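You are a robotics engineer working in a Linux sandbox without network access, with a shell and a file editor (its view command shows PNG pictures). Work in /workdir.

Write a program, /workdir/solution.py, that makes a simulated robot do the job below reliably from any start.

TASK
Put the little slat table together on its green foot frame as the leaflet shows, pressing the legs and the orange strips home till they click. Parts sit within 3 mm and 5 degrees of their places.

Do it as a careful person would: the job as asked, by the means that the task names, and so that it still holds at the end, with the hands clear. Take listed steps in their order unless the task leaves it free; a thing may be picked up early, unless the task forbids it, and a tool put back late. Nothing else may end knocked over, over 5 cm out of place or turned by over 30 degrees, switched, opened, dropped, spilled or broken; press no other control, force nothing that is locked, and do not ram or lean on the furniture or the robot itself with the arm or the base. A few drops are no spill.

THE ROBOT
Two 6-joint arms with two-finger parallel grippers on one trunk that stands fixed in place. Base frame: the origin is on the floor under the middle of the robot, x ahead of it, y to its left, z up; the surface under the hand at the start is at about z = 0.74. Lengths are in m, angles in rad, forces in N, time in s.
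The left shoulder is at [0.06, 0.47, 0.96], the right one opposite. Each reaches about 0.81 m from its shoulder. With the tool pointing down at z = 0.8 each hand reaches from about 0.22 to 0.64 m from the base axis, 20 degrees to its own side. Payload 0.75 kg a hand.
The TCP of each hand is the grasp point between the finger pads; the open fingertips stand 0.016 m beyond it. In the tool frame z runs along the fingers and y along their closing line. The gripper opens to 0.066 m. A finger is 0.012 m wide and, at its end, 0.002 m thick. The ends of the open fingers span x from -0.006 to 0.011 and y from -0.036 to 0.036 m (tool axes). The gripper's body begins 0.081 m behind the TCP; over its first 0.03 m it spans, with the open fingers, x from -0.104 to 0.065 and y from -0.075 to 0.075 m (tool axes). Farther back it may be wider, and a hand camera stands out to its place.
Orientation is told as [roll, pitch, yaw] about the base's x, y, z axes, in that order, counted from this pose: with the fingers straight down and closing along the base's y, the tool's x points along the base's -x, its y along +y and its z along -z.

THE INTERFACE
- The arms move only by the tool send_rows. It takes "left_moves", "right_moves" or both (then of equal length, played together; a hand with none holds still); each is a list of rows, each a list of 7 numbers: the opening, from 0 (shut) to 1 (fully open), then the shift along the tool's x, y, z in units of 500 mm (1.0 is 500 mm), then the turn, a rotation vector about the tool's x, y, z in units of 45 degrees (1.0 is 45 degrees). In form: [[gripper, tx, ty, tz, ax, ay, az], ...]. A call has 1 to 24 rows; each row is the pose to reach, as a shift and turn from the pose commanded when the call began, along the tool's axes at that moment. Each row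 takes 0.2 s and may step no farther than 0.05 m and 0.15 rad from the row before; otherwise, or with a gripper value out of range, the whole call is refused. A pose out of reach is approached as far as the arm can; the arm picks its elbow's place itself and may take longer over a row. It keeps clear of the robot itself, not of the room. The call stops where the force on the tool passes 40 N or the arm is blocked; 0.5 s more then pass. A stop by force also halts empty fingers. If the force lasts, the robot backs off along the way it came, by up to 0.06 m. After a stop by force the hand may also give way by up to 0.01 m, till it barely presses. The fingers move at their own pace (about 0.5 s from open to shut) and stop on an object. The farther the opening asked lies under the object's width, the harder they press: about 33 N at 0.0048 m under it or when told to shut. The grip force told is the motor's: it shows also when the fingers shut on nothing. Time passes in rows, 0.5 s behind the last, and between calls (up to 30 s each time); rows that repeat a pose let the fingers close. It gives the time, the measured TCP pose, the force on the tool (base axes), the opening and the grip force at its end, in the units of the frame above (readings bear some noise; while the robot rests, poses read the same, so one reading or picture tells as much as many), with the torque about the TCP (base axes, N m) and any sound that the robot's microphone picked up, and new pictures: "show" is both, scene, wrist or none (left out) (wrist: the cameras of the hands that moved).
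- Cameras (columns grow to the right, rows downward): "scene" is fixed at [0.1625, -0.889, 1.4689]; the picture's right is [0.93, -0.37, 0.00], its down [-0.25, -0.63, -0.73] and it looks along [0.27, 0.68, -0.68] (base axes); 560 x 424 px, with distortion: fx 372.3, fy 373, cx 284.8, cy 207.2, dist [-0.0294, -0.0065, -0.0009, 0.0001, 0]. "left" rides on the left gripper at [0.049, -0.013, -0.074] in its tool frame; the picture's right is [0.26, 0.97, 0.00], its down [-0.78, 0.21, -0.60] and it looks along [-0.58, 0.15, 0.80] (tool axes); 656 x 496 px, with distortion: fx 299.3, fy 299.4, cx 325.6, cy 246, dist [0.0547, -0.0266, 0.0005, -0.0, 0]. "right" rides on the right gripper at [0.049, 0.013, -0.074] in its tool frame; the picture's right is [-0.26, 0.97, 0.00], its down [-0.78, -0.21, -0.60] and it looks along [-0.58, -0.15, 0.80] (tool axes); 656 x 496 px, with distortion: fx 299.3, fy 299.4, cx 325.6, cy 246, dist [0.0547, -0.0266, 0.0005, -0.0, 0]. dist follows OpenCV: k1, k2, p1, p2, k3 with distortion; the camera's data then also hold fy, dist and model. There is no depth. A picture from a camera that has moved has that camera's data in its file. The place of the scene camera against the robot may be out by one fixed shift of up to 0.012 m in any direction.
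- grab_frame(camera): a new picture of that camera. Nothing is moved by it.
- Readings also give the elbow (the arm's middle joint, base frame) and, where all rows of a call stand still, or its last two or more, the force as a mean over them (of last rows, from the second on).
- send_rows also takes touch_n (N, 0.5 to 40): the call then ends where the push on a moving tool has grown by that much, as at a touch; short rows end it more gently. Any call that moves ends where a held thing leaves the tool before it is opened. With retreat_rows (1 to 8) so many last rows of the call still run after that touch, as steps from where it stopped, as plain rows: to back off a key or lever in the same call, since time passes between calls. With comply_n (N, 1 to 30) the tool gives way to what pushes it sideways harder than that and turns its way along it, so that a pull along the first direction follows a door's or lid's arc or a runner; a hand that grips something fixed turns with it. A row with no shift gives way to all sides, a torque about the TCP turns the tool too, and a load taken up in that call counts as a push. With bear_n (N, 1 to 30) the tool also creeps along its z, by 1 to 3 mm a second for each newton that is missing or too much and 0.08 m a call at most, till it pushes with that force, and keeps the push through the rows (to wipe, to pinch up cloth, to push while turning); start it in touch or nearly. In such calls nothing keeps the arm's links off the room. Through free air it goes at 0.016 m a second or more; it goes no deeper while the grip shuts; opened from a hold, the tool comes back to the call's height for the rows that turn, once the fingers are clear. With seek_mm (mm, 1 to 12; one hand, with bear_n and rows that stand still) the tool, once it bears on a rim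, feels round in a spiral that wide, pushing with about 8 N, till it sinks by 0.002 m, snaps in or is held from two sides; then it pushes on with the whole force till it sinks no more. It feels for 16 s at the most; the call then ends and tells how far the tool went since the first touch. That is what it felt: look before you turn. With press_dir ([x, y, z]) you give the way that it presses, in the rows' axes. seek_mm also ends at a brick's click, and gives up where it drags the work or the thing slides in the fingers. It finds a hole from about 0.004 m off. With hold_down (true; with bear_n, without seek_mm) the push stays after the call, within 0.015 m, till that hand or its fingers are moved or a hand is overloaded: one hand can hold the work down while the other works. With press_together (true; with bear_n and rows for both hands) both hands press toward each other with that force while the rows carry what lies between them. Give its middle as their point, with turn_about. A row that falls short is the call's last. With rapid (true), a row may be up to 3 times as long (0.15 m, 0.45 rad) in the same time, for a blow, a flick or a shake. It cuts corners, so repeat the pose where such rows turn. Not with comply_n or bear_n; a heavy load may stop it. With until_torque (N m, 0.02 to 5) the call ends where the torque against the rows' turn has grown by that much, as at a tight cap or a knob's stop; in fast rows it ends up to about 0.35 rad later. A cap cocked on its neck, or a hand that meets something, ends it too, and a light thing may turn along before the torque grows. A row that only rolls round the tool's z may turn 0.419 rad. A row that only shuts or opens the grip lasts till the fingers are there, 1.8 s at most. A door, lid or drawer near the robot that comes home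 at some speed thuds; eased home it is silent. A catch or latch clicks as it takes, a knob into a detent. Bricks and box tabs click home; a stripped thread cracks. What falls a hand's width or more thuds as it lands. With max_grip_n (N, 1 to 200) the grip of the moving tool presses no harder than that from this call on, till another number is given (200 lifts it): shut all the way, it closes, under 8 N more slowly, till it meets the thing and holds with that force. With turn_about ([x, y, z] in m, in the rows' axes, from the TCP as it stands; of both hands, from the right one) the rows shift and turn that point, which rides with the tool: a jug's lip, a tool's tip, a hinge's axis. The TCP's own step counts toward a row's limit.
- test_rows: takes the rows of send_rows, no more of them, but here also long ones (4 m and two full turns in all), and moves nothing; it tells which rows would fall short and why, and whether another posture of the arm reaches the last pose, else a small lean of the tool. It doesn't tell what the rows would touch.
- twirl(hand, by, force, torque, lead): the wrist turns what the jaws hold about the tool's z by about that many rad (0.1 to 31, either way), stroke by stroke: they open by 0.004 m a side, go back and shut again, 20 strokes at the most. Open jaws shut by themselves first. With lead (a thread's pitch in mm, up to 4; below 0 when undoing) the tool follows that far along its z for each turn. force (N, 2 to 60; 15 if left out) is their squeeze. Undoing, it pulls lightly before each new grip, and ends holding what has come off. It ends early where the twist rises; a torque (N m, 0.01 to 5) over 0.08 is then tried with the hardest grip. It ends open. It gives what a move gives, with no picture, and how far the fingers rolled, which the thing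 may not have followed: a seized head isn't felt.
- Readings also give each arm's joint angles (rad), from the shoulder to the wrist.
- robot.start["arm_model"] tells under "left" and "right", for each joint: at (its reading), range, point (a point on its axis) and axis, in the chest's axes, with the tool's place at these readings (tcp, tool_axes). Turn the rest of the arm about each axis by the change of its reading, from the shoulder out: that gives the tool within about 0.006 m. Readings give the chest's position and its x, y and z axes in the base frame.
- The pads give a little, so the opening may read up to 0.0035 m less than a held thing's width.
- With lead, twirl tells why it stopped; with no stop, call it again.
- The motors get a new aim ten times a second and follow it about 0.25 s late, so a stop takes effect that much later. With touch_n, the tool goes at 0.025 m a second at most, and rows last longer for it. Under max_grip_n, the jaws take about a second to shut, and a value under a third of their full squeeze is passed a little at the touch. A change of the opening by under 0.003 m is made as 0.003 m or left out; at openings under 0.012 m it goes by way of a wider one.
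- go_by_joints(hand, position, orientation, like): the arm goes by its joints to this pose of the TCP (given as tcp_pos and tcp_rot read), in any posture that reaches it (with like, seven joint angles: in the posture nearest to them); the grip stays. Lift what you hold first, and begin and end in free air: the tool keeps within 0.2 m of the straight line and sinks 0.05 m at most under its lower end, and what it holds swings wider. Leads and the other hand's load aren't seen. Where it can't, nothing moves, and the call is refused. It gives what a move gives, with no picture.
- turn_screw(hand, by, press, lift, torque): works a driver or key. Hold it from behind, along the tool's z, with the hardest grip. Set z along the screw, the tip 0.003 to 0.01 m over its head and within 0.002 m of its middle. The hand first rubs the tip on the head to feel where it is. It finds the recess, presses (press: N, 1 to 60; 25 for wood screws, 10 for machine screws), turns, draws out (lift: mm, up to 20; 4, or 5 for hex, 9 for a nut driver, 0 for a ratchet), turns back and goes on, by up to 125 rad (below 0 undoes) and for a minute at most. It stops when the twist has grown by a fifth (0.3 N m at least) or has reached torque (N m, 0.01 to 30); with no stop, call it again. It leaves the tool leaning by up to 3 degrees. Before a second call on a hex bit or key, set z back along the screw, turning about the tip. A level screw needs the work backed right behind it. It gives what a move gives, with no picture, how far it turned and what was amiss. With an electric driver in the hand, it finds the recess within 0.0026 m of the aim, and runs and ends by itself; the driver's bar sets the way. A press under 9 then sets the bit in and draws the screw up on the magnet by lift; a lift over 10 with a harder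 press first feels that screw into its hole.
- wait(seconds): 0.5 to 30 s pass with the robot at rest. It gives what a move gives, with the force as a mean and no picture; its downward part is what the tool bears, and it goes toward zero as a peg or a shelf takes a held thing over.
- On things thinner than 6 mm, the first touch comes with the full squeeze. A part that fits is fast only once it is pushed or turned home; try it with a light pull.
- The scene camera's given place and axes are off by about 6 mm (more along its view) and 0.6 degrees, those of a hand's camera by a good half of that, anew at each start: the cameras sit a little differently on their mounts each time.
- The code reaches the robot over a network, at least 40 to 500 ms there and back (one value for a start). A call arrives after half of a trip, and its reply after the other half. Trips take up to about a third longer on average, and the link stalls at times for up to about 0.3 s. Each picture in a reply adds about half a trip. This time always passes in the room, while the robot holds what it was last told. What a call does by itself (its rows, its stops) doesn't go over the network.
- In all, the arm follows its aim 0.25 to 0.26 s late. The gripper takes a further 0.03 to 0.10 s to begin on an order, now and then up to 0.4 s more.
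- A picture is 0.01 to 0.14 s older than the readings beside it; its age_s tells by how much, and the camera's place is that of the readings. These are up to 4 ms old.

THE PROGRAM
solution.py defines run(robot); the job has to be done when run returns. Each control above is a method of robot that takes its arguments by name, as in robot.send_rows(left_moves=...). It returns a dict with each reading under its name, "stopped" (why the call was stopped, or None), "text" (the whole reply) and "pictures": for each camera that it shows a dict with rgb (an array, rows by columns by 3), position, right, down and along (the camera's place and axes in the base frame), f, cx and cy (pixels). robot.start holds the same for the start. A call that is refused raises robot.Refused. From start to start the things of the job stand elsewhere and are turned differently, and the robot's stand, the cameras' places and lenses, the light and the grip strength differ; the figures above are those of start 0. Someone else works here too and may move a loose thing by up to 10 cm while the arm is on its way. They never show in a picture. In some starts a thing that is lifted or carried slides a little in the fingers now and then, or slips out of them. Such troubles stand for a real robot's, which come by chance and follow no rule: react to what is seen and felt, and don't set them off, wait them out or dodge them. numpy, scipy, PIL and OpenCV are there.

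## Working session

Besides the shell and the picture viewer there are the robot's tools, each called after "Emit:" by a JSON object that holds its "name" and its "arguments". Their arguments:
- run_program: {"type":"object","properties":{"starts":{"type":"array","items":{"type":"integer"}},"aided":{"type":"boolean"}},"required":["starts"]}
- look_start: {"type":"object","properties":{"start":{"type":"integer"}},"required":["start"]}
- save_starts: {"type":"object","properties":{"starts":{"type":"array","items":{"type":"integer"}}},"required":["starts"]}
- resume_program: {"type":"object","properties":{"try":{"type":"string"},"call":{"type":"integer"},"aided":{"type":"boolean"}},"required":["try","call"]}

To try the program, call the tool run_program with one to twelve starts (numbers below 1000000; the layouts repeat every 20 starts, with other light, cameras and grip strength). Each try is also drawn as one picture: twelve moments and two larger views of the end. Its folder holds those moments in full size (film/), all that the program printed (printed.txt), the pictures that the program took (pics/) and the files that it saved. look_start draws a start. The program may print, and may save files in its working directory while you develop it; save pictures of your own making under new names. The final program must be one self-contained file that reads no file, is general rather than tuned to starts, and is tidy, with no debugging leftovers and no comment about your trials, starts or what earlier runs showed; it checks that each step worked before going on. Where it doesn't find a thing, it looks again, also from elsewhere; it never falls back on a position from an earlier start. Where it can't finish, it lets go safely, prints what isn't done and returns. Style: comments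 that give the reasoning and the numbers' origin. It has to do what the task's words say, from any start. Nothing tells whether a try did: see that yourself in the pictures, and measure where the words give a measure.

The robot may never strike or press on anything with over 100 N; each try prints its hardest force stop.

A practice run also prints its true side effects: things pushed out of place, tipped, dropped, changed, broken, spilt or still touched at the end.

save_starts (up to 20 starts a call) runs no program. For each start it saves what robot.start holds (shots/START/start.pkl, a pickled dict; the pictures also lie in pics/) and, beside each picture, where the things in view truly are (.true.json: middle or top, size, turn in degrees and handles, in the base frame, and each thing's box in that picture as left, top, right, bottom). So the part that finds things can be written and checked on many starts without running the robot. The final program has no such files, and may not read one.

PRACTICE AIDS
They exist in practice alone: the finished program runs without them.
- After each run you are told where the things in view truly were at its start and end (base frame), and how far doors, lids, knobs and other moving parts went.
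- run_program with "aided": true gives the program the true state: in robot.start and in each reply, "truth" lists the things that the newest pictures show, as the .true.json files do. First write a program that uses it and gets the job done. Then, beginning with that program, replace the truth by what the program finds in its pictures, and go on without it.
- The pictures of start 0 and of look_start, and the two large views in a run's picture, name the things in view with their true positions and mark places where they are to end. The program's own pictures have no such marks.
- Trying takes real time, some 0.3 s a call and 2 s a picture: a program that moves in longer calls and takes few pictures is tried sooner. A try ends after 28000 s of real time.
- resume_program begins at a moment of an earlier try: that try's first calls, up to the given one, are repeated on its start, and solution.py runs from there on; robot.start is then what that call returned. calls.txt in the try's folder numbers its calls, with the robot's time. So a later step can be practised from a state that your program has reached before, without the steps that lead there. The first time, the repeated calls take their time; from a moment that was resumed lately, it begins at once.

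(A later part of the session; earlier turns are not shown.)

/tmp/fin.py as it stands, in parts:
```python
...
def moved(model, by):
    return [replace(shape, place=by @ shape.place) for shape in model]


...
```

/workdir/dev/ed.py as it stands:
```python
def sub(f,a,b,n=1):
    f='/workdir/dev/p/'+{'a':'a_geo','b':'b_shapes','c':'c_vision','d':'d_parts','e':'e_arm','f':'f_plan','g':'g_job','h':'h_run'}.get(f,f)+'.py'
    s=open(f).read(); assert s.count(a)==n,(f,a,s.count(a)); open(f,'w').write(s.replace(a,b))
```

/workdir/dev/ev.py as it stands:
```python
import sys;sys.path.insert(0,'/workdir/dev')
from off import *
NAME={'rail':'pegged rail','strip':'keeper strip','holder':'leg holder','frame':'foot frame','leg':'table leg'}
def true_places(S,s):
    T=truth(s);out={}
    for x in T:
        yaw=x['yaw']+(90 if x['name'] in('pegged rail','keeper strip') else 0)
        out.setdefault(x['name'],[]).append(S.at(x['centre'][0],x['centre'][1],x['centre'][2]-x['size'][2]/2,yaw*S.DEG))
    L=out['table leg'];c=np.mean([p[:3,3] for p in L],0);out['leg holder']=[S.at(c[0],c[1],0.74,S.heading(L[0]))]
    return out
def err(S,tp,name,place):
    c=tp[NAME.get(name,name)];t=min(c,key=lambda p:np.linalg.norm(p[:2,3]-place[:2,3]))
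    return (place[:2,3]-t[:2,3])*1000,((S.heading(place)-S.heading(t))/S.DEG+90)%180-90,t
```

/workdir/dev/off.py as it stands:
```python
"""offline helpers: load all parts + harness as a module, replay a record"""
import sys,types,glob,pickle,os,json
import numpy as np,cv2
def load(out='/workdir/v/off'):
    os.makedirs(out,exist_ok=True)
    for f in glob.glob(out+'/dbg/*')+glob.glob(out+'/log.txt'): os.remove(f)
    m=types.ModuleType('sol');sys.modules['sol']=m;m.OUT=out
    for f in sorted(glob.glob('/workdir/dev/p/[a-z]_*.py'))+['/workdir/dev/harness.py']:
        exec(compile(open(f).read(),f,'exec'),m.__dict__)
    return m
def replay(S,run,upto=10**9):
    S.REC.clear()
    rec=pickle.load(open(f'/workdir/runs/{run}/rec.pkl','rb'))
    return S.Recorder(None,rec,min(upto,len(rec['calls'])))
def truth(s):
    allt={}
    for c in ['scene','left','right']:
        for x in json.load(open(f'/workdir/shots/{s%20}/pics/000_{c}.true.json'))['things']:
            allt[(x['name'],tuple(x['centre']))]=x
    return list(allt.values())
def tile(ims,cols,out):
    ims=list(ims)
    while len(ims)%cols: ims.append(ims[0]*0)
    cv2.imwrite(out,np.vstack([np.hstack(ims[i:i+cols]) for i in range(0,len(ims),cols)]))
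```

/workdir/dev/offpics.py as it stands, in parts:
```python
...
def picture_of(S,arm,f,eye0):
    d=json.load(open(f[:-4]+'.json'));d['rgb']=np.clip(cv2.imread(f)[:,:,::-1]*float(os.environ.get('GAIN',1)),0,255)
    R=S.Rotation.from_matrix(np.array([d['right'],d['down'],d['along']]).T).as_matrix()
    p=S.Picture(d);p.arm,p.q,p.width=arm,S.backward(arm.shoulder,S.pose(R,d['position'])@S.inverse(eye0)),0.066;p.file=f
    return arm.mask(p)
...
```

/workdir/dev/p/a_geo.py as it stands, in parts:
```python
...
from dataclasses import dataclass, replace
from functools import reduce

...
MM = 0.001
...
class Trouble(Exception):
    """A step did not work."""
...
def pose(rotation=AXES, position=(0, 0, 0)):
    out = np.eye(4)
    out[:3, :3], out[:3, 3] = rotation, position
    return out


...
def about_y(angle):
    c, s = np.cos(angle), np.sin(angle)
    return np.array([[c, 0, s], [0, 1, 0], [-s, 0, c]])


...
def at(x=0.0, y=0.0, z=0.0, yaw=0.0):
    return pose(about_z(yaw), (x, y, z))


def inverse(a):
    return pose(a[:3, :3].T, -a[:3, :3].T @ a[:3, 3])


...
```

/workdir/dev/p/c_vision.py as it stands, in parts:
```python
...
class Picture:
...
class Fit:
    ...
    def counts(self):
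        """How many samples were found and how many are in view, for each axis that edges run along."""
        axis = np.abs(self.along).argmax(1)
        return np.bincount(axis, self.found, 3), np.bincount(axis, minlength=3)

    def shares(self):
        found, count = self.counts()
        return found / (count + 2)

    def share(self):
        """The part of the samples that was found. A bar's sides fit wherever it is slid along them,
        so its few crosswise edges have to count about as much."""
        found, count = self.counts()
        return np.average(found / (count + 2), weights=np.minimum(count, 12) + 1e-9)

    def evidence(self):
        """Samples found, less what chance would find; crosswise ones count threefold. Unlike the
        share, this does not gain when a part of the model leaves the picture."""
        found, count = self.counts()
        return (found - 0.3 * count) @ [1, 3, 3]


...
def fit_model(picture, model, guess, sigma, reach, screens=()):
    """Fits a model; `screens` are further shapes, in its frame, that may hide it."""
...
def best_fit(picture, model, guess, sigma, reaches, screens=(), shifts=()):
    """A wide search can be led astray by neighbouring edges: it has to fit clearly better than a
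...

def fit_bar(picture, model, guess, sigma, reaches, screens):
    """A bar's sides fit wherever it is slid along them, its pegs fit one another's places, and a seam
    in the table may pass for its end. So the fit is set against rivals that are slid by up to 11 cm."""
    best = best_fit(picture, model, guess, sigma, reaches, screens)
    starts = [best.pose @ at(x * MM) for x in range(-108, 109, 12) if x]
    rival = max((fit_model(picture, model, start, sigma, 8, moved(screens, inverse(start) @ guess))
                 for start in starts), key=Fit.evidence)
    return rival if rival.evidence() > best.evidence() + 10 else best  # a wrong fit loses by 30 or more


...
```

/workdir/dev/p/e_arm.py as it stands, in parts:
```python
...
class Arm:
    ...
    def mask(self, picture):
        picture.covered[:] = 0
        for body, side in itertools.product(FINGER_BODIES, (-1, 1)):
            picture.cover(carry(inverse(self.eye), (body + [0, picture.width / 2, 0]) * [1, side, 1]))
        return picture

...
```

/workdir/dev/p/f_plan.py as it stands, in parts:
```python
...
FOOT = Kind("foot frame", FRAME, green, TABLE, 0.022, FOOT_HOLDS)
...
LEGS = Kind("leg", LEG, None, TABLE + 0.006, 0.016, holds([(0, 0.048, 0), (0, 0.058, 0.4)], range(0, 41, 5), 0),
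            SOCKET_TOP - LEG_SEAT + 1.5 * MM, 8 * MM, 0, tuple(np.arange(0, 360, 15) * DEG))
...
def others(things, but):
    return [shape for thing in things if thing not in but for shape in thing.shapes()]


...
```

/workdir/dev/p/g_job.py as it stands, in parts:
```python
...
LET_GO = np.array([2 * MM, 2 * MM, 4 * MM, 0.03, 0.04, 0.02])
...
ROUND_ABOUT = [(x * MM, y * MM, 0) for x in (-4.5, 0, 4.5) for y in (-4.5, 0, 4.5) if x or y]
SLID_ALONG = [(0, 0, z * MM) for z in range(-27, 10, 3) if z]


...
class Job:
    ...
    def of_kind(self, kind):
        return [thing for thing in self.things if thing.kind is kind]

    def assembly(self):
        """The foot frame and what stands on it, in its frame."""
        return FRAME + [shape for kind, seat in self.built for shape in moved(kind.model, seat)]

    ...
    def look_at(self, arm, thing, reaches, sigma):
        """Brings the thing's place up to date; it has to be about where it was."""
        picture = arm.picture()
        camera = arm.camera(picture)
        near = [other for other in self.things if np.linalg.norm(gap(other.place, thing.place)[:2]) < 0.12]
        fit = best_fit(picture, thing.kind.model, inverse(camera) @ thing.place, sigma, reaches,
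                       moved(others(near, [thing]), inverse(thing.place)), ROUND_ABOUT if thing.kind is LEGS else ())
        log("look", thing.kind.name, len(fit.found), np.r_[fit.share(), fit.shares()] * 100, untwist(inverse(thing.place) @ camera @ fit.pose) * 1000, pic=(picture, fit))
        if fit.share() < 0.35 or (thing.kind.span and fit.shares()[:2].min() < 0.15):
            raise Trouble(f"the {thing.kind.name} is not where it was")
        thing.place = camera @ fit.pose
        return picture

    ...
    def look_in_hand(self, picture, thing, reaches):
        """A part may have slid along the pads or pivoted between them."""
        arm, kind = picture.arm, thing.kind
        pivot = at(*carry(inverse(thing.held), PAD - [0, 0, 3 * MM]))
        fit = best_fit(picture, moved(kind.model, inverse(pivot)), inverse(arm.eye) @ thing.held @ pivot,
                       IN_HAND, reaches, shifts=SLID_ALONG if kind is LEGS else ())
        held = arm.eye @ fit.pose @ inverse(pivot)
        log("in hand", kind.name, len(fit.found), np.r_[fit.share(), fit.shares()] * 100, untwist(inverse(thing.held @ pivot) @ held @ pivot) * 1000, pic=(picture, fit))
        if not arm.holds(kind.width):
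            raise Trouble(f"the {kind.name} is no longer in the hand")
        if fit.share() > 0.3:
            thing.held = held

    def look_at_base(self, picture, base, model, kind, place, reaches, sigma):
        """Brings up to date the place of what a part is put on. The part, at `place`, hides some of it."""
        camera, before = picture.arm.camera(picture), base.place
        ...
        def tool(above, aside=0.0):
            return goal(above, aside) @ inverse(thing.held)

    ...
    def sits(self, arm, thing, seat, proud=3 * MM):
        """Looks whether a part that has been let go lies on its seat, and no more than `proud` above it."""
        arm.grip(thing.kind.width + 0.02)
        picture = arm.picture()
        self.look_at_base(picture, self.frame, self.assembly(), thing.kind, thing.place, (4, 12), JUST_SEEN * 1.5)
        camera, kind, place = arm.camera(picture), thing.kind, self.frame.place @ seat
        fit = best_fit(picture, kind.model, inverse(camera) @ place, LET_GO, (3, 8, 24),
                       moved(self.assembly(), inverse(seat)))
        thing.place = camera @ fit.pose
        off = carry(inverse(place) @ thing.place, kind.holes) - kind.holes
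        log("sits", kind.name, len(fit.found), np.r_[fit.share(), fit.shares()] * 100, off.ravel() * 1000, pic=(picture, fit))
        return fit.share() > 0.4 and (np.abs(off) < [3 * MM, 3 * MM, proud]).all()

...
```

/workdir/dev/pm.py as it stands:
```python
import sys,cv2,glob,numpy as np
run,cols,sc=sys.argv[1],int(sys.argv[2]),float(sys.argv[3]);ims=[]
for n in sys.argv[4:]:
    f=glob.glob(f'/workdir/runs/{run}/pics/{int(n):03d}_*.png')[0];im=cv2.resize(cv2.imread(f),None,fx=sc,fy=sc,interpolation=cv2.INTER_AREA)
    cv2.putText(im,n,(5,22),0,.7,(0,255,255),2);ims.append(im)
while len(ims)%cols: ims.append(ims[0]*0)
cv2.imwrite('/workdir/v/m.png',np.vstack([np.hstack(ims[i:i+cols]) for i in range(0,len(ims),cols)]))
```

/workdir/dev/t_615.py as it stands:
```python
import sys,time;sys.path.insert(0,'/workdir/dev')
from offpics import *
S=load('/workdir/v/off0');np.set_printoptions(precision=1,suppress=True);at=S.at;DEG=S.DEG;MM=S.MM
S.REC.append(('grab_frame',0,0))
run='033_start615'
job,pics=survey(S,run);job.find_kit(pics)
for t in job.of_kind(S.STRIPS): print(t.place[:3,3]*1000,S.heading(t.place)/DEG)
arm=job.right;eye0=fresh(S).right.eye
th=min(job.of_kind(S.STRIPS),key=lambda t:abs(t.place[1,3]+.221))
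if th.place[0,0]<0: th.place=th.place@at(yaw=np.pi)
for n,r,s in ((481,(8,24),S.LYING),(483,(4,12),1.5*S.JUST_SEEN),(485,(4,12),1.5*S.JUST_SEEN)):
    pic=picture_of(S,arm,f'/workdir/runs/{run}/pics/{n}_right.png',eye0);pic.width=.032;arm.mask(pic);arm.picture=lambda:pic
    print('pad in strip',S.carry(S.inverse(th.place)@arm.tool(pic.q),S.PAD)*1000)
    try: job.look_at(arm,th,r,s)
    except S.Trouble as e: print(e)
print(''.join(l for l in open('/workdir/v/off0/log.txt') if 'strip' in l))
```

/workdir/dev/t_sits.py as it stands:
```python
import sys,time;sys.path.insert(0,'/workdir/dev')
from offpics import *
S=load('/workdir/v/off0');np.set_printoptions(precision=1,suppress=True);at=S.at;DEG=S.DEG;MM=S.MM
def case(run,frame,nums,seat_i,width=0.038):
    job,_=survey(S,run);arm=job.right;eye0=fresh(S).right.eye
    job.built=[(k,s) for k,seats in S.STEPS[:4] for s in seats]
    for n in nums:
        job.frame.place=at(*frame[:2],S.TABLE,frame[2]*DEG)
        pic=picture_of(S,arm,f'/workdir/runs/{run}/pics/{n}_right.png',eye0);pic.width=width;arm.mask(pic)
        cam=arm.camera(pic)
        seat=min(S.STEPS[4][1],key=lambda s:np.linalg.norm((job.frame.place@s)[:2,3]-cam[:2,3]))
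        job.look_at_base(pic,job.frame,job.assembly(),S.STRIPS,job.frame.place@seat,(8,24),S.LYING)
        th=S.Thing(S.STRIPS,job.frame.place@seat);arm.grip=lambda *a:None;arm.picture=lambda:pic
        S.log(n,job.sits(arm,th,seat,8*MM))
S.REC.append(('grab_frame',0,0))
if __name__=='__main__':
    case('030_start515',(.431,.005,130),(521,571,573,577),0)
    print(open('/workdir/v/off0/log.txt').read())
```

```bash
cd /workdir; grep -n -E "^#(2[4-9][0-9]|30[0-9]) " runs/022_start308/log.txt | grep -v nudge | cut -c1-170 | head -40; grep -E "^#(4[0-9]|5[0-9]|6[0-9]) " runs/022_start320/log.txt | grep -v nudge | cut -c1-170 | head -24
```

```text
245:#247 hover [-0.7 -1.6 -3.9 -5.0 -15.1 2.6] 
250:#251 engaged [-5.4 -0.1 -2.9 -0.1 11.2 -2.5] [-2.2 -4.0 7.2] 
251:#252 in hand leg 51 [72.6 40.0 75.0 79.5] [-0.8 -0.0 -0.3 2.0 11.5 -0.0] [063]
252:#252 table 52 [39.0 35.7 25.0 56.2] [-0.7 0.1 0.1 0.1 -0.1 -0.6] [064]
253:#252 holes [3.9 -0.4 2.5 3.9 -0.4 2.5] 
256:#254 engaged [-5.5 0.4 -2.4 -4.4 18.5 -7.5] [-1.5 -4.4 5.9] 
257:#255 in hand leg 51 [71.0 20.0 75.0 81.8] [-0.5 0.0 0.2 -3.4 16.1 0.1] [065]
258:#255 table 47 [37.3 33.3 28.0 50.0] [-0.0 -0.1 -0.0 -0.1 0.2 -0.5] [066]
259:#255 holes [4.2 -0.6 2.7 4.2 -0.6 2.7] 
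261:#258 in hand leg 51 [72.6 40.0 75.0 79.5] [0.4 -0.0 -0.1 1.3 8.8 -0.0] [067]
262:#258 table 52 [38.0 46.2 31.0 37.5] [0.1 0.1 -0.1 -0.4 0.5 -1.5] [068]
264:#259 hover [0.7 -0.2 -3.9 -5.1 -6.1 -6.6] 
269:#263 engaged [-3.6 0.3 -2.6 -5.4 5.8 -26.8] [-3.9 -7.3 8.2] 
270:#264 in hand leg 51 [78.1 60.0 75.0 84.1] [0.2 -0.0 0.0 0.6 5.8 0.0] [069]
271:#264 table 45 [28.9 20.0 20.0 43.8] [-0.5 -0.0 -0.0 -0.1 -0.1 -1.8] [070]
272:#264 holes [3.4 -0.6 2.6 3.4 -0.6 2.6] 
275:#266 engaged [-6.7 0.6 -2.5 -9.1 17.7 -30.6] [-2.9 -6.8 5.9] 
276:#267 in hand leg 50 [62.3 20.0 50.0 79.1] [-1.3 0.0 0.4 -4.9 15.1 -0.0] [071]
277:#267 table 40 [26.8 11.1 19.0 43.8] [0.1 -0.3 -0.1 -0.1 -0.3 -0.0] [072]
278:#267 holes [4.9 -0.7 3.0 4.9 -0.7 3.0] 
281:#271 in hand leg 51 [69.7 20.0 75.0 79.5] [0.1 0.0 0.0 0.8 6.4 -0.0] [073]
282:#271 table 45 [20.5 0.0 15.4 37.5] [0.0 0.3 0.0 0.0 -0.1 -0.7] [074]
283:#271 TROUBLE the foot frame is not where it was 
284:#274 in hand leg 51 [61.6 20.0 37.5 84.1] [0.5 -0.0 -0.1 1.5 7.8 0.0] [075]
285:#274 table 90 [82.1 80.0 84.2 0.0] [-0.3 1.1 0.0 1.5 -1.7 -9.5] [076]
287:#277 in hand leg 52 [57.0 20.0 25.0 82.2] [0.4 -0.0 -0.0 0.3 11.8 0.1] [077]
288:#277 table 71 [82.7 96.6 68.8 0.0] [0.5 -0.6 0.5 -0.7 0.8 -1.3] [078]
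297:#285 hover [-1.6 1.9 -5.1 6.0 -3.9 -4.7] 
302:#289 engaged [0.7 1.0 9.1 3.5 -19.5 -9.1] [-2.4 -0.6 1.7] 
303:#290 in hand leg 52 [54.7 20.0 12.5 84.4] [0.1 -0.0 0.0 1.2 6.4 0.0] [079]
304:#290 table 57 [83.4 93.5 73.3 0.0] [-1.9 0.5 -0.0 -0.3 -1.0 -7.3] [080]
305:#290 holes [1.2 -0.4 -8.9 1.2 -0.4 -8.9] 
306:#291 laid [-1.9 0.6 -0.6 5.5 2.7 -1.9] 
307:#295 top [081]
308:#295 search foot frame 0.61 [364.0 9.0] 160 1 
309:#295 again foot frame [365.0 10.5 739.3 2.8 -0.4 2794.2] [082]
310:#295 HOLD leg 0.9 right [-0.9 -261.8] 
311:#297 look leg 78 [82.7 76.9 84.6 86.2] [-1.2 -0.3 0.6 0.3 0.3 -0.0] [083]
312:#299 look leg 78 [82.0 76.9 76.9 91.4] [-0.4 0.1 -0.3 0.2 -1.0 0.0] [084]
313:#301 look leg 78 [83.2 76.9 76.9 94.8] [1.3 -0.2 0.7 -0.1 0.7 -0.0] [085]
#41 look strip 170 [94.1 97.4 90.9 0.0] [0.0 0.2 -0.1 -2.4 2.0 -0.3] [003]
#43 look strip 170 [93.2 95.4 90.9 0.0] [0.1 -0.0 0.1 -3.6 1.4 0.9] [004]
#45 gripped 17.2 [1.0 -0.1 -0.6 1.9 -3.3 -0.4] 
#49 in hand strip 141 [94.6 98.4 90.9 0.0] [0.1 0.2 0.4 -7.9 0.8 0.3] [005]
#52 laid [0.1 -0.1 -0.6 0.4 0.2 -2.8] 
#54 HOLD foot frame 1.3 right [-0.9 -261.8] 
#57 look foot frame 118 [71.8 78.8 61.2 77.8] [-6.1 5.1 0.1 -0.1 2.3 -2.7] [006]
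#59 look foot frame 162 [2.5 0.0 5.6 0.0] [0.2 -0.1 0.1 -0.1 -0.2 0.2] [007]
#59 TROUBLE the foot frame is not where it was 
#63 top [008]
#63 search foot frame 0.44 [430.0 -39.0] 12 0 
#65 top [009]
#65 search foot frame 0.66 [430.0 -39.0] 12 1 
#65 again foot frame [430.1 -38.3 740.1 0.9 -5.4 202.9] [010]
#65 HOLD foot frame 1.0 right [0.5 -174.5] 
#67 look foot frame 154 [66.1 72.6 59.6 0.0] [1.1 -0.4 -0.0 -0.9 1.6 3.1] [011]
#69 look foot frame 155 [54.9 59.8 50.0 0.0] [-1.1 0.1 -0.4 0.1 -0.1 -2.3] [012]
```

```bash
cd /workdir/dev; python - <<'E'
from ed import sub
sub('a','from functools import reduce','from functools import partial, reduce')
sub('c','def fit_bar(picture, model, guess, sigma, reaches, screens):','def fit_bar(picture, model, guess, sigma, reaches, screens=()):')
sub('g','''        fit = best_fit(picture, thing.kind.model, inverse(camera) @ thing.place, sigma, reaches,
                       moved(others(near, [thing]), inverse(thing.place)), ROUND_ABOUT if thing.kind is LEGS else ())
''','''        fitter = partial(best_fit, shifts=ROUND_ABOUT) if thing.kind is LEGS else fit_bar
        fit = fitter(picture, thing.kind.model, inverse(camera) @ thing.place, sigma, reaches,
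                     moved(others(near, [thing]), inverse(thing.place)))
''')
sub('g','''        if fit.share() < 0.35 or (thing.kind.span and fit.shares()[:2].min() < 0.15):
            raise Trouble(f"the {thing.kind.name} is not where it was")
''','''        one_sided = (thing.kind.span or thing is self.frame) and fit.shares()[:2].min() < 0.18
        if fit.share() < 0.35 or one_sided or abs((inverse(thing.place) @ camera @ fit.pose)[0, 3]) > SLID:
            raise Trouble(f"the {thing.kind.name} is not where it was")
''')
sub('g','''SLID_ALONG = [(0, 0, z * MM) for z in range(-27, 10, 3) if z]
''','''UP_AND_DOWN = [(0, 0, z * MM) for z in range(-27, 10, 3) if z]
SLID = 0.025  # a bar that lies farther off along its length needs a new plan
''')
sub('g','''        fit = best_fit(picture, moved(kind.model, inverse(pivot)), inverse(arm.eye) @ thing.held @ pivot,
                       IN_HAND, reaches, shifts=SLID_ALONG if kind is LEGS else ())
''','''        fitter = partial(best_fit, shifts=UP_AND_DOWN) if kind is LEGS else fit_bar
        fit = fitter(picture, moved(kind.model, inverse(pivot)), inverse(arm.eye) @ thing.held @ pivot,
                     IN_HAND, reaches)
''')
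sub('g','''        if fit.share() > 0.3:
            thing.held = held
''','''        if fit.share() > 0.3:
            slid, thing.held = (inverse(thing.held @ pivot) @ held @ pivot)[0, 3], held
            if abs(slid) > SLID:
                raise Trouble(f"the {kind.name} is held at the wrong place")
''')
sub('g','''        fit = best_fit(picture, kind.model, inverse(camera) @ place, LET_GO, (3, 8, 24),
                       moved(self.assembly(), inverse(seat)))
''','''        fit = fit_bar(picture, kind.model, inverse(camera) @ place, LET_GO, (3, 8, 24),
                      moved(self.assembly(), inverse(seat)))
''')
E
grep -h -E "^#[0-9]+ look" /workdir/runs/02[0-9]_*/log.txt | python -c "
import sys,re,numpy as np
v=[]
for l in sys.stdin:
    m=re.findall(r'\[([^\]]*)\]',l);a=[float(x) for x in m[0].split()];b=[float(x) for x in m[1].split()]
    if a[0]>35: v.append((abs(b[0]),min(a[1:3]),l[:110]))
for x in sorted(v)[-6:]: print(x[2].strip())
print()
for x in sorted([x for x in v if 'leg' not in x[2]],key=lambda x:x[1])[:8]: print(x[2].strip())
"
cat > t_bar5.py <<'E'
# false alarms of the rivals on all recorded fits
import sys,re,time,random;sys.path.insert(0,'/workdir/dev')
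from ev import *
k=int(sys.argv[1]);S=load(f'/workdir/v/off{k}');out=[];random.seed(k);t0=time.time()
mk=lambda m:[getattr(S,n)(**k) for n,k in m]
runs=sorted(d for p in ('020_*','022_*','024_*','028_*','029_*') for d in glob.glob('/workdir/runs/'+p))[k::2]
for run in runs[::-1]:
    try: R=pickle.load(open(run+'/rec.pkl','rb'))['calls']
    except Exception as e: continue
    for f in sorted(glob.glob(run+'/dbg/*.pkl')):
        try: d=pickle.load(open(f,'rb'))
        except Exception as e: continue
        if len(d['what'])>1 and d['what'][1] in('strip','rail','pale slat','dark slat','foot frame') and d['what'][0] in('look','sits','in hand') and d['args'][0]:
            p=list(R[d['call']][2]['pictures'].values())[0];m,guess,sigma,reach,screens=d['args'][0];m=mk(m);screens=mk(screens)
            key=(*d['what'],round(sigma[0]*1000))
            if key[0]=='look' and key[1]!='foot frame' and random.random()<.5: continue
            gain=random.choice((1,1,1.4));reaches=(3,8,24) if key[0]=='sits' else (3,10,32) if key[0]=='in hand' else (8,24) if key[2]>=4 else (4,12)
            pic=S.Picture({**p,'rgb':np.clip(p['rgb']*float(gain),0,255)});pic.covered=np.unpackbits(d['covered'])[:pic.covered.size].reshape(pic.covered.shape)
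            t=time.process_time();best=S.best_fit(pic,m,guess,sigma,reaches,screens)
            starts=[best.pose@S.at(x*S.MM) for x in range(-108,109,12) if x]
            fits=[best]+[S.fit_model(pic,m,s,sigma,8,S.moved(screens,S.inverse(s)@guess)) for s in starts]
            out.append(dict(run=os.path.basename(run),n=os.path.basename(f)[:-4],key=key,gain=gain,t=time.process_time()-t,fits=[((S.inverse(best.pose)@x.pose)[0,3],x.share(),x.evidence()) for x in fits]))
    pickle.dump(out,open(f'/tmp/bar5{k}.pkl','wb'))
E
export OMP_NUM_THREADS=1 OPENBLAS_NUM_THREADS=1; (timeout 560 python t_bar5.py 0 & timeout 560 python t_bar5.py 1; wait)
cat > t_bar6.py <<'E'
import pickle,numpy as np
np.set_printoptions(precision=0,suppress=True)
D=pickle.load(open('/tmp/bar50.pkl','rb'))+pickle.load(open('/tmp/bar51.pkl','rb'))
for key in sorted({d['key'][:2] for d in D}):
    E=[d for d in D if d['key'][:2]==key and d['fits'][0][1]>.3]
    r=[max(d['fits'][1:],key=lambda f:f[2]) for d in E];m=np.array([x[2]-d['fits'][0][2] for x,d in zip(r,E)])
    far=np.array([max(f[2] for f in d['fits'] if abs(f[0])>.006)-d['fits'][0][2] for d in E])
    print(key,len(E),'t %.1f'%np.mean([d['t'] for d in E]),np.sort(far)[-4:],[(d['run'][-3:],d['n'],d['gain'],round(x[0]*1000),round(mm)) for d,x,mm in zip(E,r,m) if mm>10])
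E
python t_bar6.py
```

```text
#265 look rail 170 [87.2 83.6 90.9 0.0] [5.9 -0.1 1.1 -2.3 -1.2 -2.9] [015]
#57 look foot frame 118 [71.8 78.8 61.2 77.8] [-6.1 5.1 0.1 -0.1 2.3 -2.7] [006]
#278 look rail 99 [81.6 80.2 83.3 0.0] [-6.3 0.1 9.1 -0.9 28.8 9.0] [019]
#321 look strip 170 [77.0 63.2 90.9 0.0] [-6.4 -8.9 2.8 -38.5 30.5 69.2] [070]
#389 look rail 146 [73.1 64.5 83.3 0.0] [-9.9 -0.5 10.7 25.2 14.1 3.8] [044]
#403 look rail 290 [73.4 69.9 76.9 0.0] [-10.9 3.9 2.9 15.8 10.5 22.9] [047]

#51 look foot frame 165 [67.3 60.0 0.0] [-0.5 0.3 0.0 -1.6 -1.4 -5.0] [007]
#61 look foot frame 165 [68.2 60.0 0.0] [0.2 0.3 -0.6 -1.2 -3.6 2.6] [012]
#71 look foot frame 163 [71.0 63.0 0.0] [0.2 0.1 -0.5 0.0 -3.1 2.8] [017]
#236 look rail 280 [44.9 0.0] [0.0 -9.5 0.2 0.3 -0.0 -1.0] [057]
#328 look rail 279 [81.6 74.6 0.0] [0.3 -0.5 1.6 2.6 -0.8 3.7] [078]
#330 look rail 282 [74.2 65.8 0.0] [0.5 -0.0 0.2 0.0 -0.9 -0.1] [079]
#332 look rail 297 [64.2 57.0 0.0] [0.2 -0.2 -0.4 -1.5 -0.9 0.1] [080]
#359 look rail 282 [92.1 91.7 0.0] [0.2 0.6 0.5 0.1 0.8 1.3] [089]
('in hand', 'dark slat') 139 t 0.2 [-22. -22. -19. -18.] []
('in hand', 'foot frame') 25 t 0.4 [ 4. 21. 22. 22.] [('330', '005', 1, 11, 22), ('312', '005', 1, 11, 21), ('302', '005', 1.4, 11, 22)]
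('in hand', 'pale slat') 276 t 0.2 [-12.  -3.  -0.   2.] []
('in hand', 'rail') 172 t 0.3 [-30. -24. -16.   1.] []
('in hand', 'strip') 178 t 0.2 [-12.  -9.  -4.  -3.] []
('look', 'dark slat') 86 t 0.2 [-43. -43. -40. -36.] []
('look', 'foot frame') 91 t 0.4 [ 8. 20. 20. 26.] [('412', '004', 1.4, 7, 20), ('312', '003', 1, 7, 20), ('308', '004', 1.4, -24, 26)]
('look', 'pale slat') 122 t 0.2 [-39. -35. -34. -26.] []
('look', 'rail') 117 t 0.3 [-8.  3.  4. 16.] [('318', '031', 1.4, -72, 16)]
('look', 'strip') 103 t 0.2 [-18. -15.  -2.  -2.] []
('sits', 'dark slat') 46 t 0.3 [-28. -24. -23. -23.] []
('sits', 'pale slat') 89 t 0.3 [-6. -3. 15. 18.] [('320', '137', 1, -7, 15), ('327', '124', 1, -9, 18)]
('sits', 'rail') 48 t 0.4 [-74. -70. -68. -36.] []
('sits', 'strip') 43 t 0.3 [-23. -22. -11.   1.] []
```

```bash
cd /workdir/dev; cat > t_bar7.py <<'E'
import pickle,numpy as np
np.set_printoptions(precision=0,suppress=True)
X=np.array([0]+[x for x in range(-108,109,12) if x])
D=pickle.load(open('/tmp/bar50.pkl','rb'))+pickle.load(open('/tmp/bar51.pkl','rb'))
for least in (12,24):
    m=[(max(f[2] for f,x in zip(d['fits'],X) if abs(x)>=least and abs(f[0])>.004)-d['fits'][0][2],d['key'][:2],d['run'][-3:],d['n']) for d in D if d['key'][1]!='foot frame' and d['fits'][0][1]>.3]
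    print(least,len(m),[(round(a),*b) for a,*b in sorted(m)[-6:]])
D=pickle.load(open('/tmp/bar0.pkl','rb'))+pickle.load(open('/tmp/bar1.pkl','rb'))
ok=lambda f:f[1]>=.35 and f[2][:2].min()>=.18
ev=lambda f:((f[2]*(f[3]+2)-.3*f[3])*[1,3,3]).sum()
for least in (12,24):
    F=[d for d in D if d['slide'] and ok(d['fits'][0]) and abs(d['fits'][0][0])>.004]
    m=[(max(ev(f) for f,x in zip(d['fits'],X) if abs(x)>=least)-ev(d['fits'][0]),d['key'],round(d['slide']*1000),round(d['fits'][0][0]*1000)) for d in F]
    print(least,len(m));[print('   ',round(a),*b) for a,*b in sorted(m)[:9]]
E
python t_bar7.py
```

```text
12 1419 [(3, ('look', 'rail'), '318', '016'), (4, ('look', 'rail'), '318', '015'), (4, ('look', 'strip'), '307', '065'), (15, ('sits', 'pale slat'), '320', '137'), (16, ('look', 'rail'), '318', '031'), (18, ('sits', 'pale slat'), '327', '124')]
24 1419 [(-3, ('in hand', 'pale slat'), '318', '135'), (-3, ('in hand', 'strip'), '311', '140'), (-1, ('in hand', 'rail'), '318', '043'), (1, ('look', 'rail'), '318', '016'), (4, ('look', 'rail'), '318', '015'), (16, ('look', 'rail'), '318', '031')]
12 45
    -38 ('sits', 'strip', 2) -18 -16
    -22 ('sits', 'rail', 2) 66 67
    9 ('sits', 'strip', 2) -12 -13
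    11 ('look', 'pale slat', 4) -14 -4
    12 ('look', 'strip', 2) -17 -18
    13 ('look', 'strip', 2) -27 -27
    21 ('sits', 'strip', 2) -15 -14
    24 ('look', 'rail', 2) -54 -54
    25 ('look', 'strip', 2) -81 -81
24 45
    -56 ('look', 'pale slat', 4) -14 -4
    -38 ('sits', 'strip', 2) -18 -16
    -22 ('sits', 'rail', 2) 66 67
    -17 ('sits', 'strip', 2) -15 -14
    -16 ('sits', 'strip', 2) -12 -13
    -5 ('look', 'strip', 2) -17 -18
    3 ('sits', 'dark slat', 2) -17 -15
    13 ('look', 'strip', 2) -27 -27
    15 ('look', 'strip', 4) 13 16
```

```bash
cd /workdir/dev; python - <<'E'
from ed import sub
sub('c','''    in the table may pass for its end. So the fit is set against rivals that are slid by up to 11 cm."""''','''    in the table may pass for its end. So the fit is set against rivals that are slid by up to 10 cm."""''')
sub('c','range(-108, 109, 12) if x]','range(-102, 103, 12) if abs(x) > 12]')
sub('c','''    return rival if rival.evidence() > best.evidence() + 10 else best  # a wrong fit loses by 30 or more
''','''    return rival if rival.evidence() > best.evidence() + 20 else best  # an end that is seen is worth 30
''')
sub('g','''        fitter = partial(best_fit, shifts=ROUND_ABOUT) if thing.kind is LEGS else fit_bar
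''','''        fitter = {LEGS: partial(best_fit, shifts=ROUND_ABOUT), FOOT: best_fit}.get(thing.kind, fit_bar)
''')
sub('g','''        fitter = partial(best_fit, shifts=UP_AND_DOWN) if kind is LEGS else fit_bar
''','''        fitter = {LEGS: partial(best_fit, shifts=UP_AND_DOWN), FOOT: best_fit}.get(kind, fit_bar)
''')
E
python t_615.py; python t_sits.py | grep -v table; grep -v -E "send_rows$|grab_frame$" ../runs/033_start611/calls.txt | head; ls ../runs/033_start611; ls ../runs/033_start611/pics/*.png | xargs -n1 basename | tr '\n' ' ' | sed 's/_right.png/r/g;s/_left.png/l/g'
```

```text
[ 288.  -386.7  740. ] 156.59056878438793
[ 330.4 -224.1  740. ] 6.761245145850353
pad in strip [-57.1   4.2  56.7]
pad in strip [-59.8   1.8  25.8]
the strip is not where it was
pad in strip [-62.3   2.2   6. ]
the strip is not where it was
#1 search strip 0.97 [ 283. -387.] 156 3 
#1 search strip 0.85 [ 331. -222.] 8 3 
#1 look strip 170 [63.2 80.9 45.5  0. ] [-9.9  3.2 -0.4 -1.3  4.   3.3] [002]
#1 look strip 128 [81.1 79.2 83.3  0. ] [-56.5   0.5   0.    1.2   3.5   1.1] [003]
#1 look strip 131 [79.6 76.4 83.3  0. ] [-55.6   0.6  -0.6   0.7   1.5   1.3] [004]

#1 sits strip 180 [75.7 88.8 62.5  0. ] [ 0.9 -1.1  0.8  0.8 -0.5  5.5] [003]
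#1 521 True 
#1 sits strip 180 [75.  87.5 62.5  0. ] [ 0.8 -0.1  1.   0.8 -1.3  3.5] [006]
#1 571 True 
#1 sits strip 180 [73.4 84.2 62.5  0. ] [ 1.7 -0.5  1.4  1.6 -1.4  5.6] [009]
#1 573 True 
#1 sits strip 180 [71.7 80.9 62.5  0. ] [ 0.6  0.1  0.3  0.6 -1.1  0.1] [012]
#1 577 True 

2 1.7 s go_by_joints
5 7.2 s go_by_joints
180 303.2 s go_by_joints
calls.txt
film
film.png
pics
printed.txt
solution.py
000l 000r 000_scene.png 010r 012r 015r 017r 020r 022r 025r 029l 031l 034l 036l 039l 041l 044l 049r 051r 053r 059r 071l 075l 078l 080l 082l 088l 098r 100r 103r 110r 112r 126r 164l 166l 168l 173l 175l 189l 213r 215r 217r 226r 230r 237r 248r 250r 252r 260r 262r 271r 274r 276r 290r 311r 313r 315r 321r 323r 329r 340r 342r 344r 349r 351r 361r 365r 367r 369r 371r 376r 380r 388r 392r 395l 397l 399l 406l 409l 415l 419l 422l 424l 427l 432l 434l 443l 447l 450l 452l 454l 460l 464l 469l 473l 476l 478l 480l 485l 488l 499l 503l 506l 508l 510l 515l 517l 530l 534l 536l 539l 541l 546l 548l 555l 559l 562r 564r 566r 572r 574r 587r 591r 605r 607r 609r 615r 619r 625r 629r 
```

```bash
cd /workdir/dev; cat > t_bar8.py <<'E'
import pickle,numpy as np
np.set_printoptions(precision=0,suppress=True)
X=np.array([0]+[x for x in range(-108,109,12) if x])
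A=pickle.load(open('/tmp/bar50.pkl','rb'))+pickle.load(open('/tmp/bar51.pkl','rb'))
D=pickle.load(open('/tmp/bar0.pkl','rb'))+pickle.load(open('/tmp/bar1.pkl','rb'))
ok=lambda f:f[1]>=.35 and f[2][:2].min()>=.18
ev=lambda f:((f[2]*(f[3]+2)-.3*f[3])*[1,3,3]).sum()
for a,b in ((1,0),(0,200),(.5,100),(.3,140)):
    m=[(max(a*f[2]+b*f[1] for f,x in zip(d['fits'],X) if abs(x)>=24 and abs(f[0])>.004)-a*d['fits'][0][2]-b*d['fits'][0][1],*d['key'][:2]) for d in A if d['key'][1]!='foot frame' and d['fits'][0][1]>.3]
    print((a,b),'false alarms',[(round(a),*b) for a,*b in sorted(m)[-7:]])
    F=[d for d in D if d['slide'] and ok(d['fits'][0]) and abs(d['fits'][0][0])>.018 and d['key'][0]=='look']
    sc=lambda f:a*ev(f)+b*f[1]
    m=[(max(sc(f) for f,x in zip(d['fits'],X) if abs(x)>=24)-sc(d['fits'][0]),d['key'][1:],round(d['fits'][0][0]*1000)) for d in F]
    print('     detect',len(m),[(round(a),*b) for a,*b in sorted(m)[:7]])
E
python t_bar8.py
```

```text
(1, 0) false alarms [(-4, 'look', 'strip'), (-3, 'in hand', 'pale slat'), (-3, 'in hand', 'strip'), (-1, 'in hand', 'rail'), (1, 'look', 'rail'), (4, 'look', 'rail'), (16, 'look', 'rail')]
     detect 27 [(13, ('strip', 2), -27), (24, ('rail', 2), -54), (25, ('strip', 2), -81), (27, ('strip', 2), -42), (27, ('strip', 2), -56), (35, ('strip', 4), -34), (43, ('rail', 2), 68)]
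(0, 200) false alarms [(11, 'in hand', 'strip'), (13, 'in hand', 'strip'), (14, 'look', 'strip'), (18, 'look', 'rail'), (18, 'in hand', 'strip'), (28, 'look', 'strip'), (53, 'look', 'rail')]
     detect 27 [(-10, ('strip', 2), -27), (-4, ('strip', 2), -42), (14, ('strip', 4), -34), (17, ('rail', 2), 68), (18, ('strip', 2), -56), (18, ('rail', 2), 69), (22, ('strip', 2), -81)]
(0.5, 100) false alarms [(-2, 'in hand', 'strip'), (-1, 'look', 'rail'), (1, 'in hand', 'strip'), (1, 'in hand', 'strip'), (8, 'look', 'rail'), (12, 'look', 'strip'), (34, 'look', 'rail')]
     detect 27 [(1, ('strip', 2), -27), (5, ('strip', 2), -42), (18, ('strip', 4), -34), (22, ('strip', 2), -56), (24, ('strip', 2), -81), (25, ('rail', 2), -54), (30, ('rail', 2), 68)]
(0.3, 140) false alarms [(1, 'in hand', 'strip'), (2, 'in hand', 'strip'), (3, 'look', 'strip'), (8, 'in hand', 'strip'), (12, 'look', 'rail'), (19, 'look', 'strip'), (42, 'look', 'rail')]
     detect 27 [(-4, ('strip', 2), -42), (-4, ('strip', 2), -27), (11, ('strip', 4), -34), (21, ('strip', 2), -56), (23, ('strip', 2), -81), (24, ('rail', 2), 68), (25, ('rail', 2), -54)]
```

```bash
cd /workdir/dev; cat >> t_615.py <<'E'
print('--- margins')
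_fb=S.fit_bar
def fb(picture, model, guess, sigma, reaches, screens=()):
    best=S.best_fit(picture,model,guess,sigma,reaches,screens)
    starts=[best.pose@at(x*MM) for x in range(-102,103,12) if abs(x)>12]
    F=[S.fit_model(picture,model,s,sigma,8,S.moved(screens,S.inverse(s)@guess)) for s in starts];r=max(F,key=S.Fit.evidence)
    print('best',round(best.evidence()),best.counts()[0][:2],best.counts()[1][:2],'rival',round(r.evidence()),r.counts()[0][:2],r.counts()[1][:2],round((S.inverse(best.pose)@r.pose)[0,3]*1000))
    return best
S.fit_bar=fb
th=min(job.of_kind(S.STRIPS),key=lambda t:abs(t.place[1,3]+.221));th.place=th.place@at(.01,-.003)
for n,r,s in ((481,(8,24),S.LYING),(483,(4,12),1.5*S.JUST_SEEN),(485,(4,12),1.5*S.JUST_SEEN)):
    pic=picture_of(S,arm,f'/workdir/runs/{run}/pics/{n}_right.png',eye0);pic.width=.032;arm.mask(pic);arm.picture=lambda:pic
    job.look_at(arm,th,r,s)
held=S.inverse(arm.tool(pic.q))@at(z=.003)@th.place;th.held=S.pose(S.about_y(np.arctan2(held[0,2],held[2,2])),held[:3,3]*[1,0,1]);arm.width=.017
for n in (490,493,507):
    pic=picture_of(S,arm,f'/workdir/runs/{run}/pics/{n}_right.png',eye0);pic.width=.017;arm.mask(pic)
    job.look_in_hand(pic,th,(3,10,32))
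print(''.join(l for l in open('/workdir/v/off0/log.txt') if 'in hand' in l))
E
python t_615.py | sed -n '/margins/,$p'; sed -n 172,184p ../runs/033_start611/calls.txt; python pm.py 033_start611 4 0.56 213 215 217 226 230 237 248 250 252 260 262 271 
```

```text
--- margins
best 90 [123.  10.] [150  20] rival 107 [123.  10.] [124  10] -40
best 60 [93. 13.] [150  30] rival 83 [97. 10.] [118  10] -54
best 46 [88. 10.] [150  30] rival 79 [95. 10.] [124  10] -47
best -23 [35.  2.] [122  30] rival -2 [36.  0.] [98 10] -42
best 11 [40. 10.] [107  30] rival 48 [59. 10.] [106  10] -29
best 39 [68. 11.] [117  30] rival 58 [66. 10.] [97 10] -42
#1 in hand strip 152 [17.2 28.2  6.2  0. ] [  0.2   0.1  -0.1  -0.6  -4.4 -26.3] [008]
#1 in hand strip 137 [34.  36.7 31.2  0. ] [  0.1  -0.   -0.1  -2.6 -11.3   3.1] [009]
#1 in hand strip 147 [45.8 57.1 34.4  0. ] [  0.1  -0.1   0.3  -0.5 -53.4  -8.8] [010]

172 290.9 s send_rows
173 292.0 s send_rows
174 293.7 s send_rows
175 295.1 s send_rows
176 297.4 s send_rows
177 298.4 s send_rows
178 299.9 s send_rows
179 302.3 s send_rows
180 303.2 s go_by_joints
181 308.3 s send_rows
182 313.0 s send_rows
183 313.1 s grab_frame
184 314.2 s send_rows
```

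View /workdir/v/m.png

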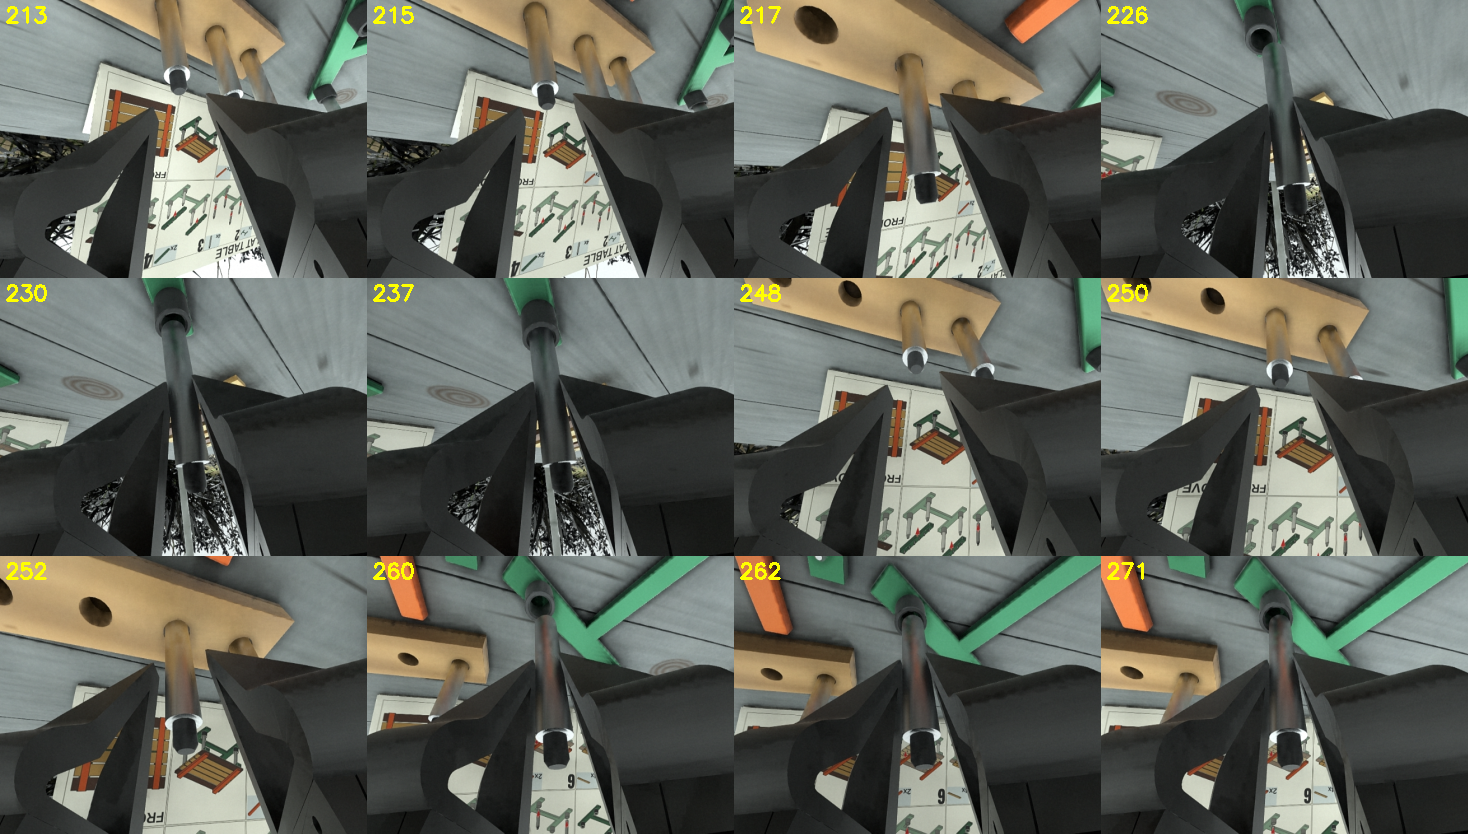

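```bash
cd /workdir/dev; python - <<'E'
from ed import sub
sub('c','best.evidence() + 20 else','best.evidence() + 12 else')
E
python pm.py 033_start611 4 0.56 98 100 103 110 112 126 164 166 168 173 175 189; sed -n '84,182p' ../runs/033_start611/calls.txt | awk '{printf "%s:%s%s ", $1,$2,($4=="grab_frame"?"P":($4=="send_rows"?"":$4))}'
```

```text
84:169.7P 85:170.9 86:171.8 87:172.8 88:174.3 89:179.8 90:180.0P 91:181.4 92:181.6P 93:182.9 94:183.8 95:184.6 96:185.5 97:186.4 98:187.2 99:188.1 100:189.0 101:190.1 102:191.0 103:192.1 104:193.0 105:193.1P 106:195.7 107:196.8 108:197.9 109:199.0 110:200.1 111:205.2 112:206.3 113:208.2 114:209.1 115:209.9 116:210.8 117:211.9 118:213.6 119:214.6 120:215.7 121:216.8 122:217.8 123:218.8 124:220.5 125:222.1 126:223.2 127:224.2 128:225.1 129:226.0 130:226.9 131:232.3 132:234.8 133:235.9 134:237.4 135:242.9 136:244.6 137:250.1 138:250.3P 139:251.3 140:251.4P 141:253.4 142:253.6P 143:254.7 144:255.8 145:257.5 146:259.9 147:260.1P 148:261.9 149:262.0P 150:263.1 151:264.1 152:265.0 153:266.1 154:267.2 155:268.0 156:268.9 157:269.8 158:270.9 159:271.8 160:272.7 161:273.5 162:273.7P 163:275.9 164:276.9 165:278.0 166:279.1 167:280.2 168:285.6 169:286.7 170:289.0 171:290.1 172:290.9 173:292.0 174:293.7 175:295.1 176:297.4 177:298.4 178:299.9 179:302.3 180:303.2go_by_joints 181:308.3 182:313.0 
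```

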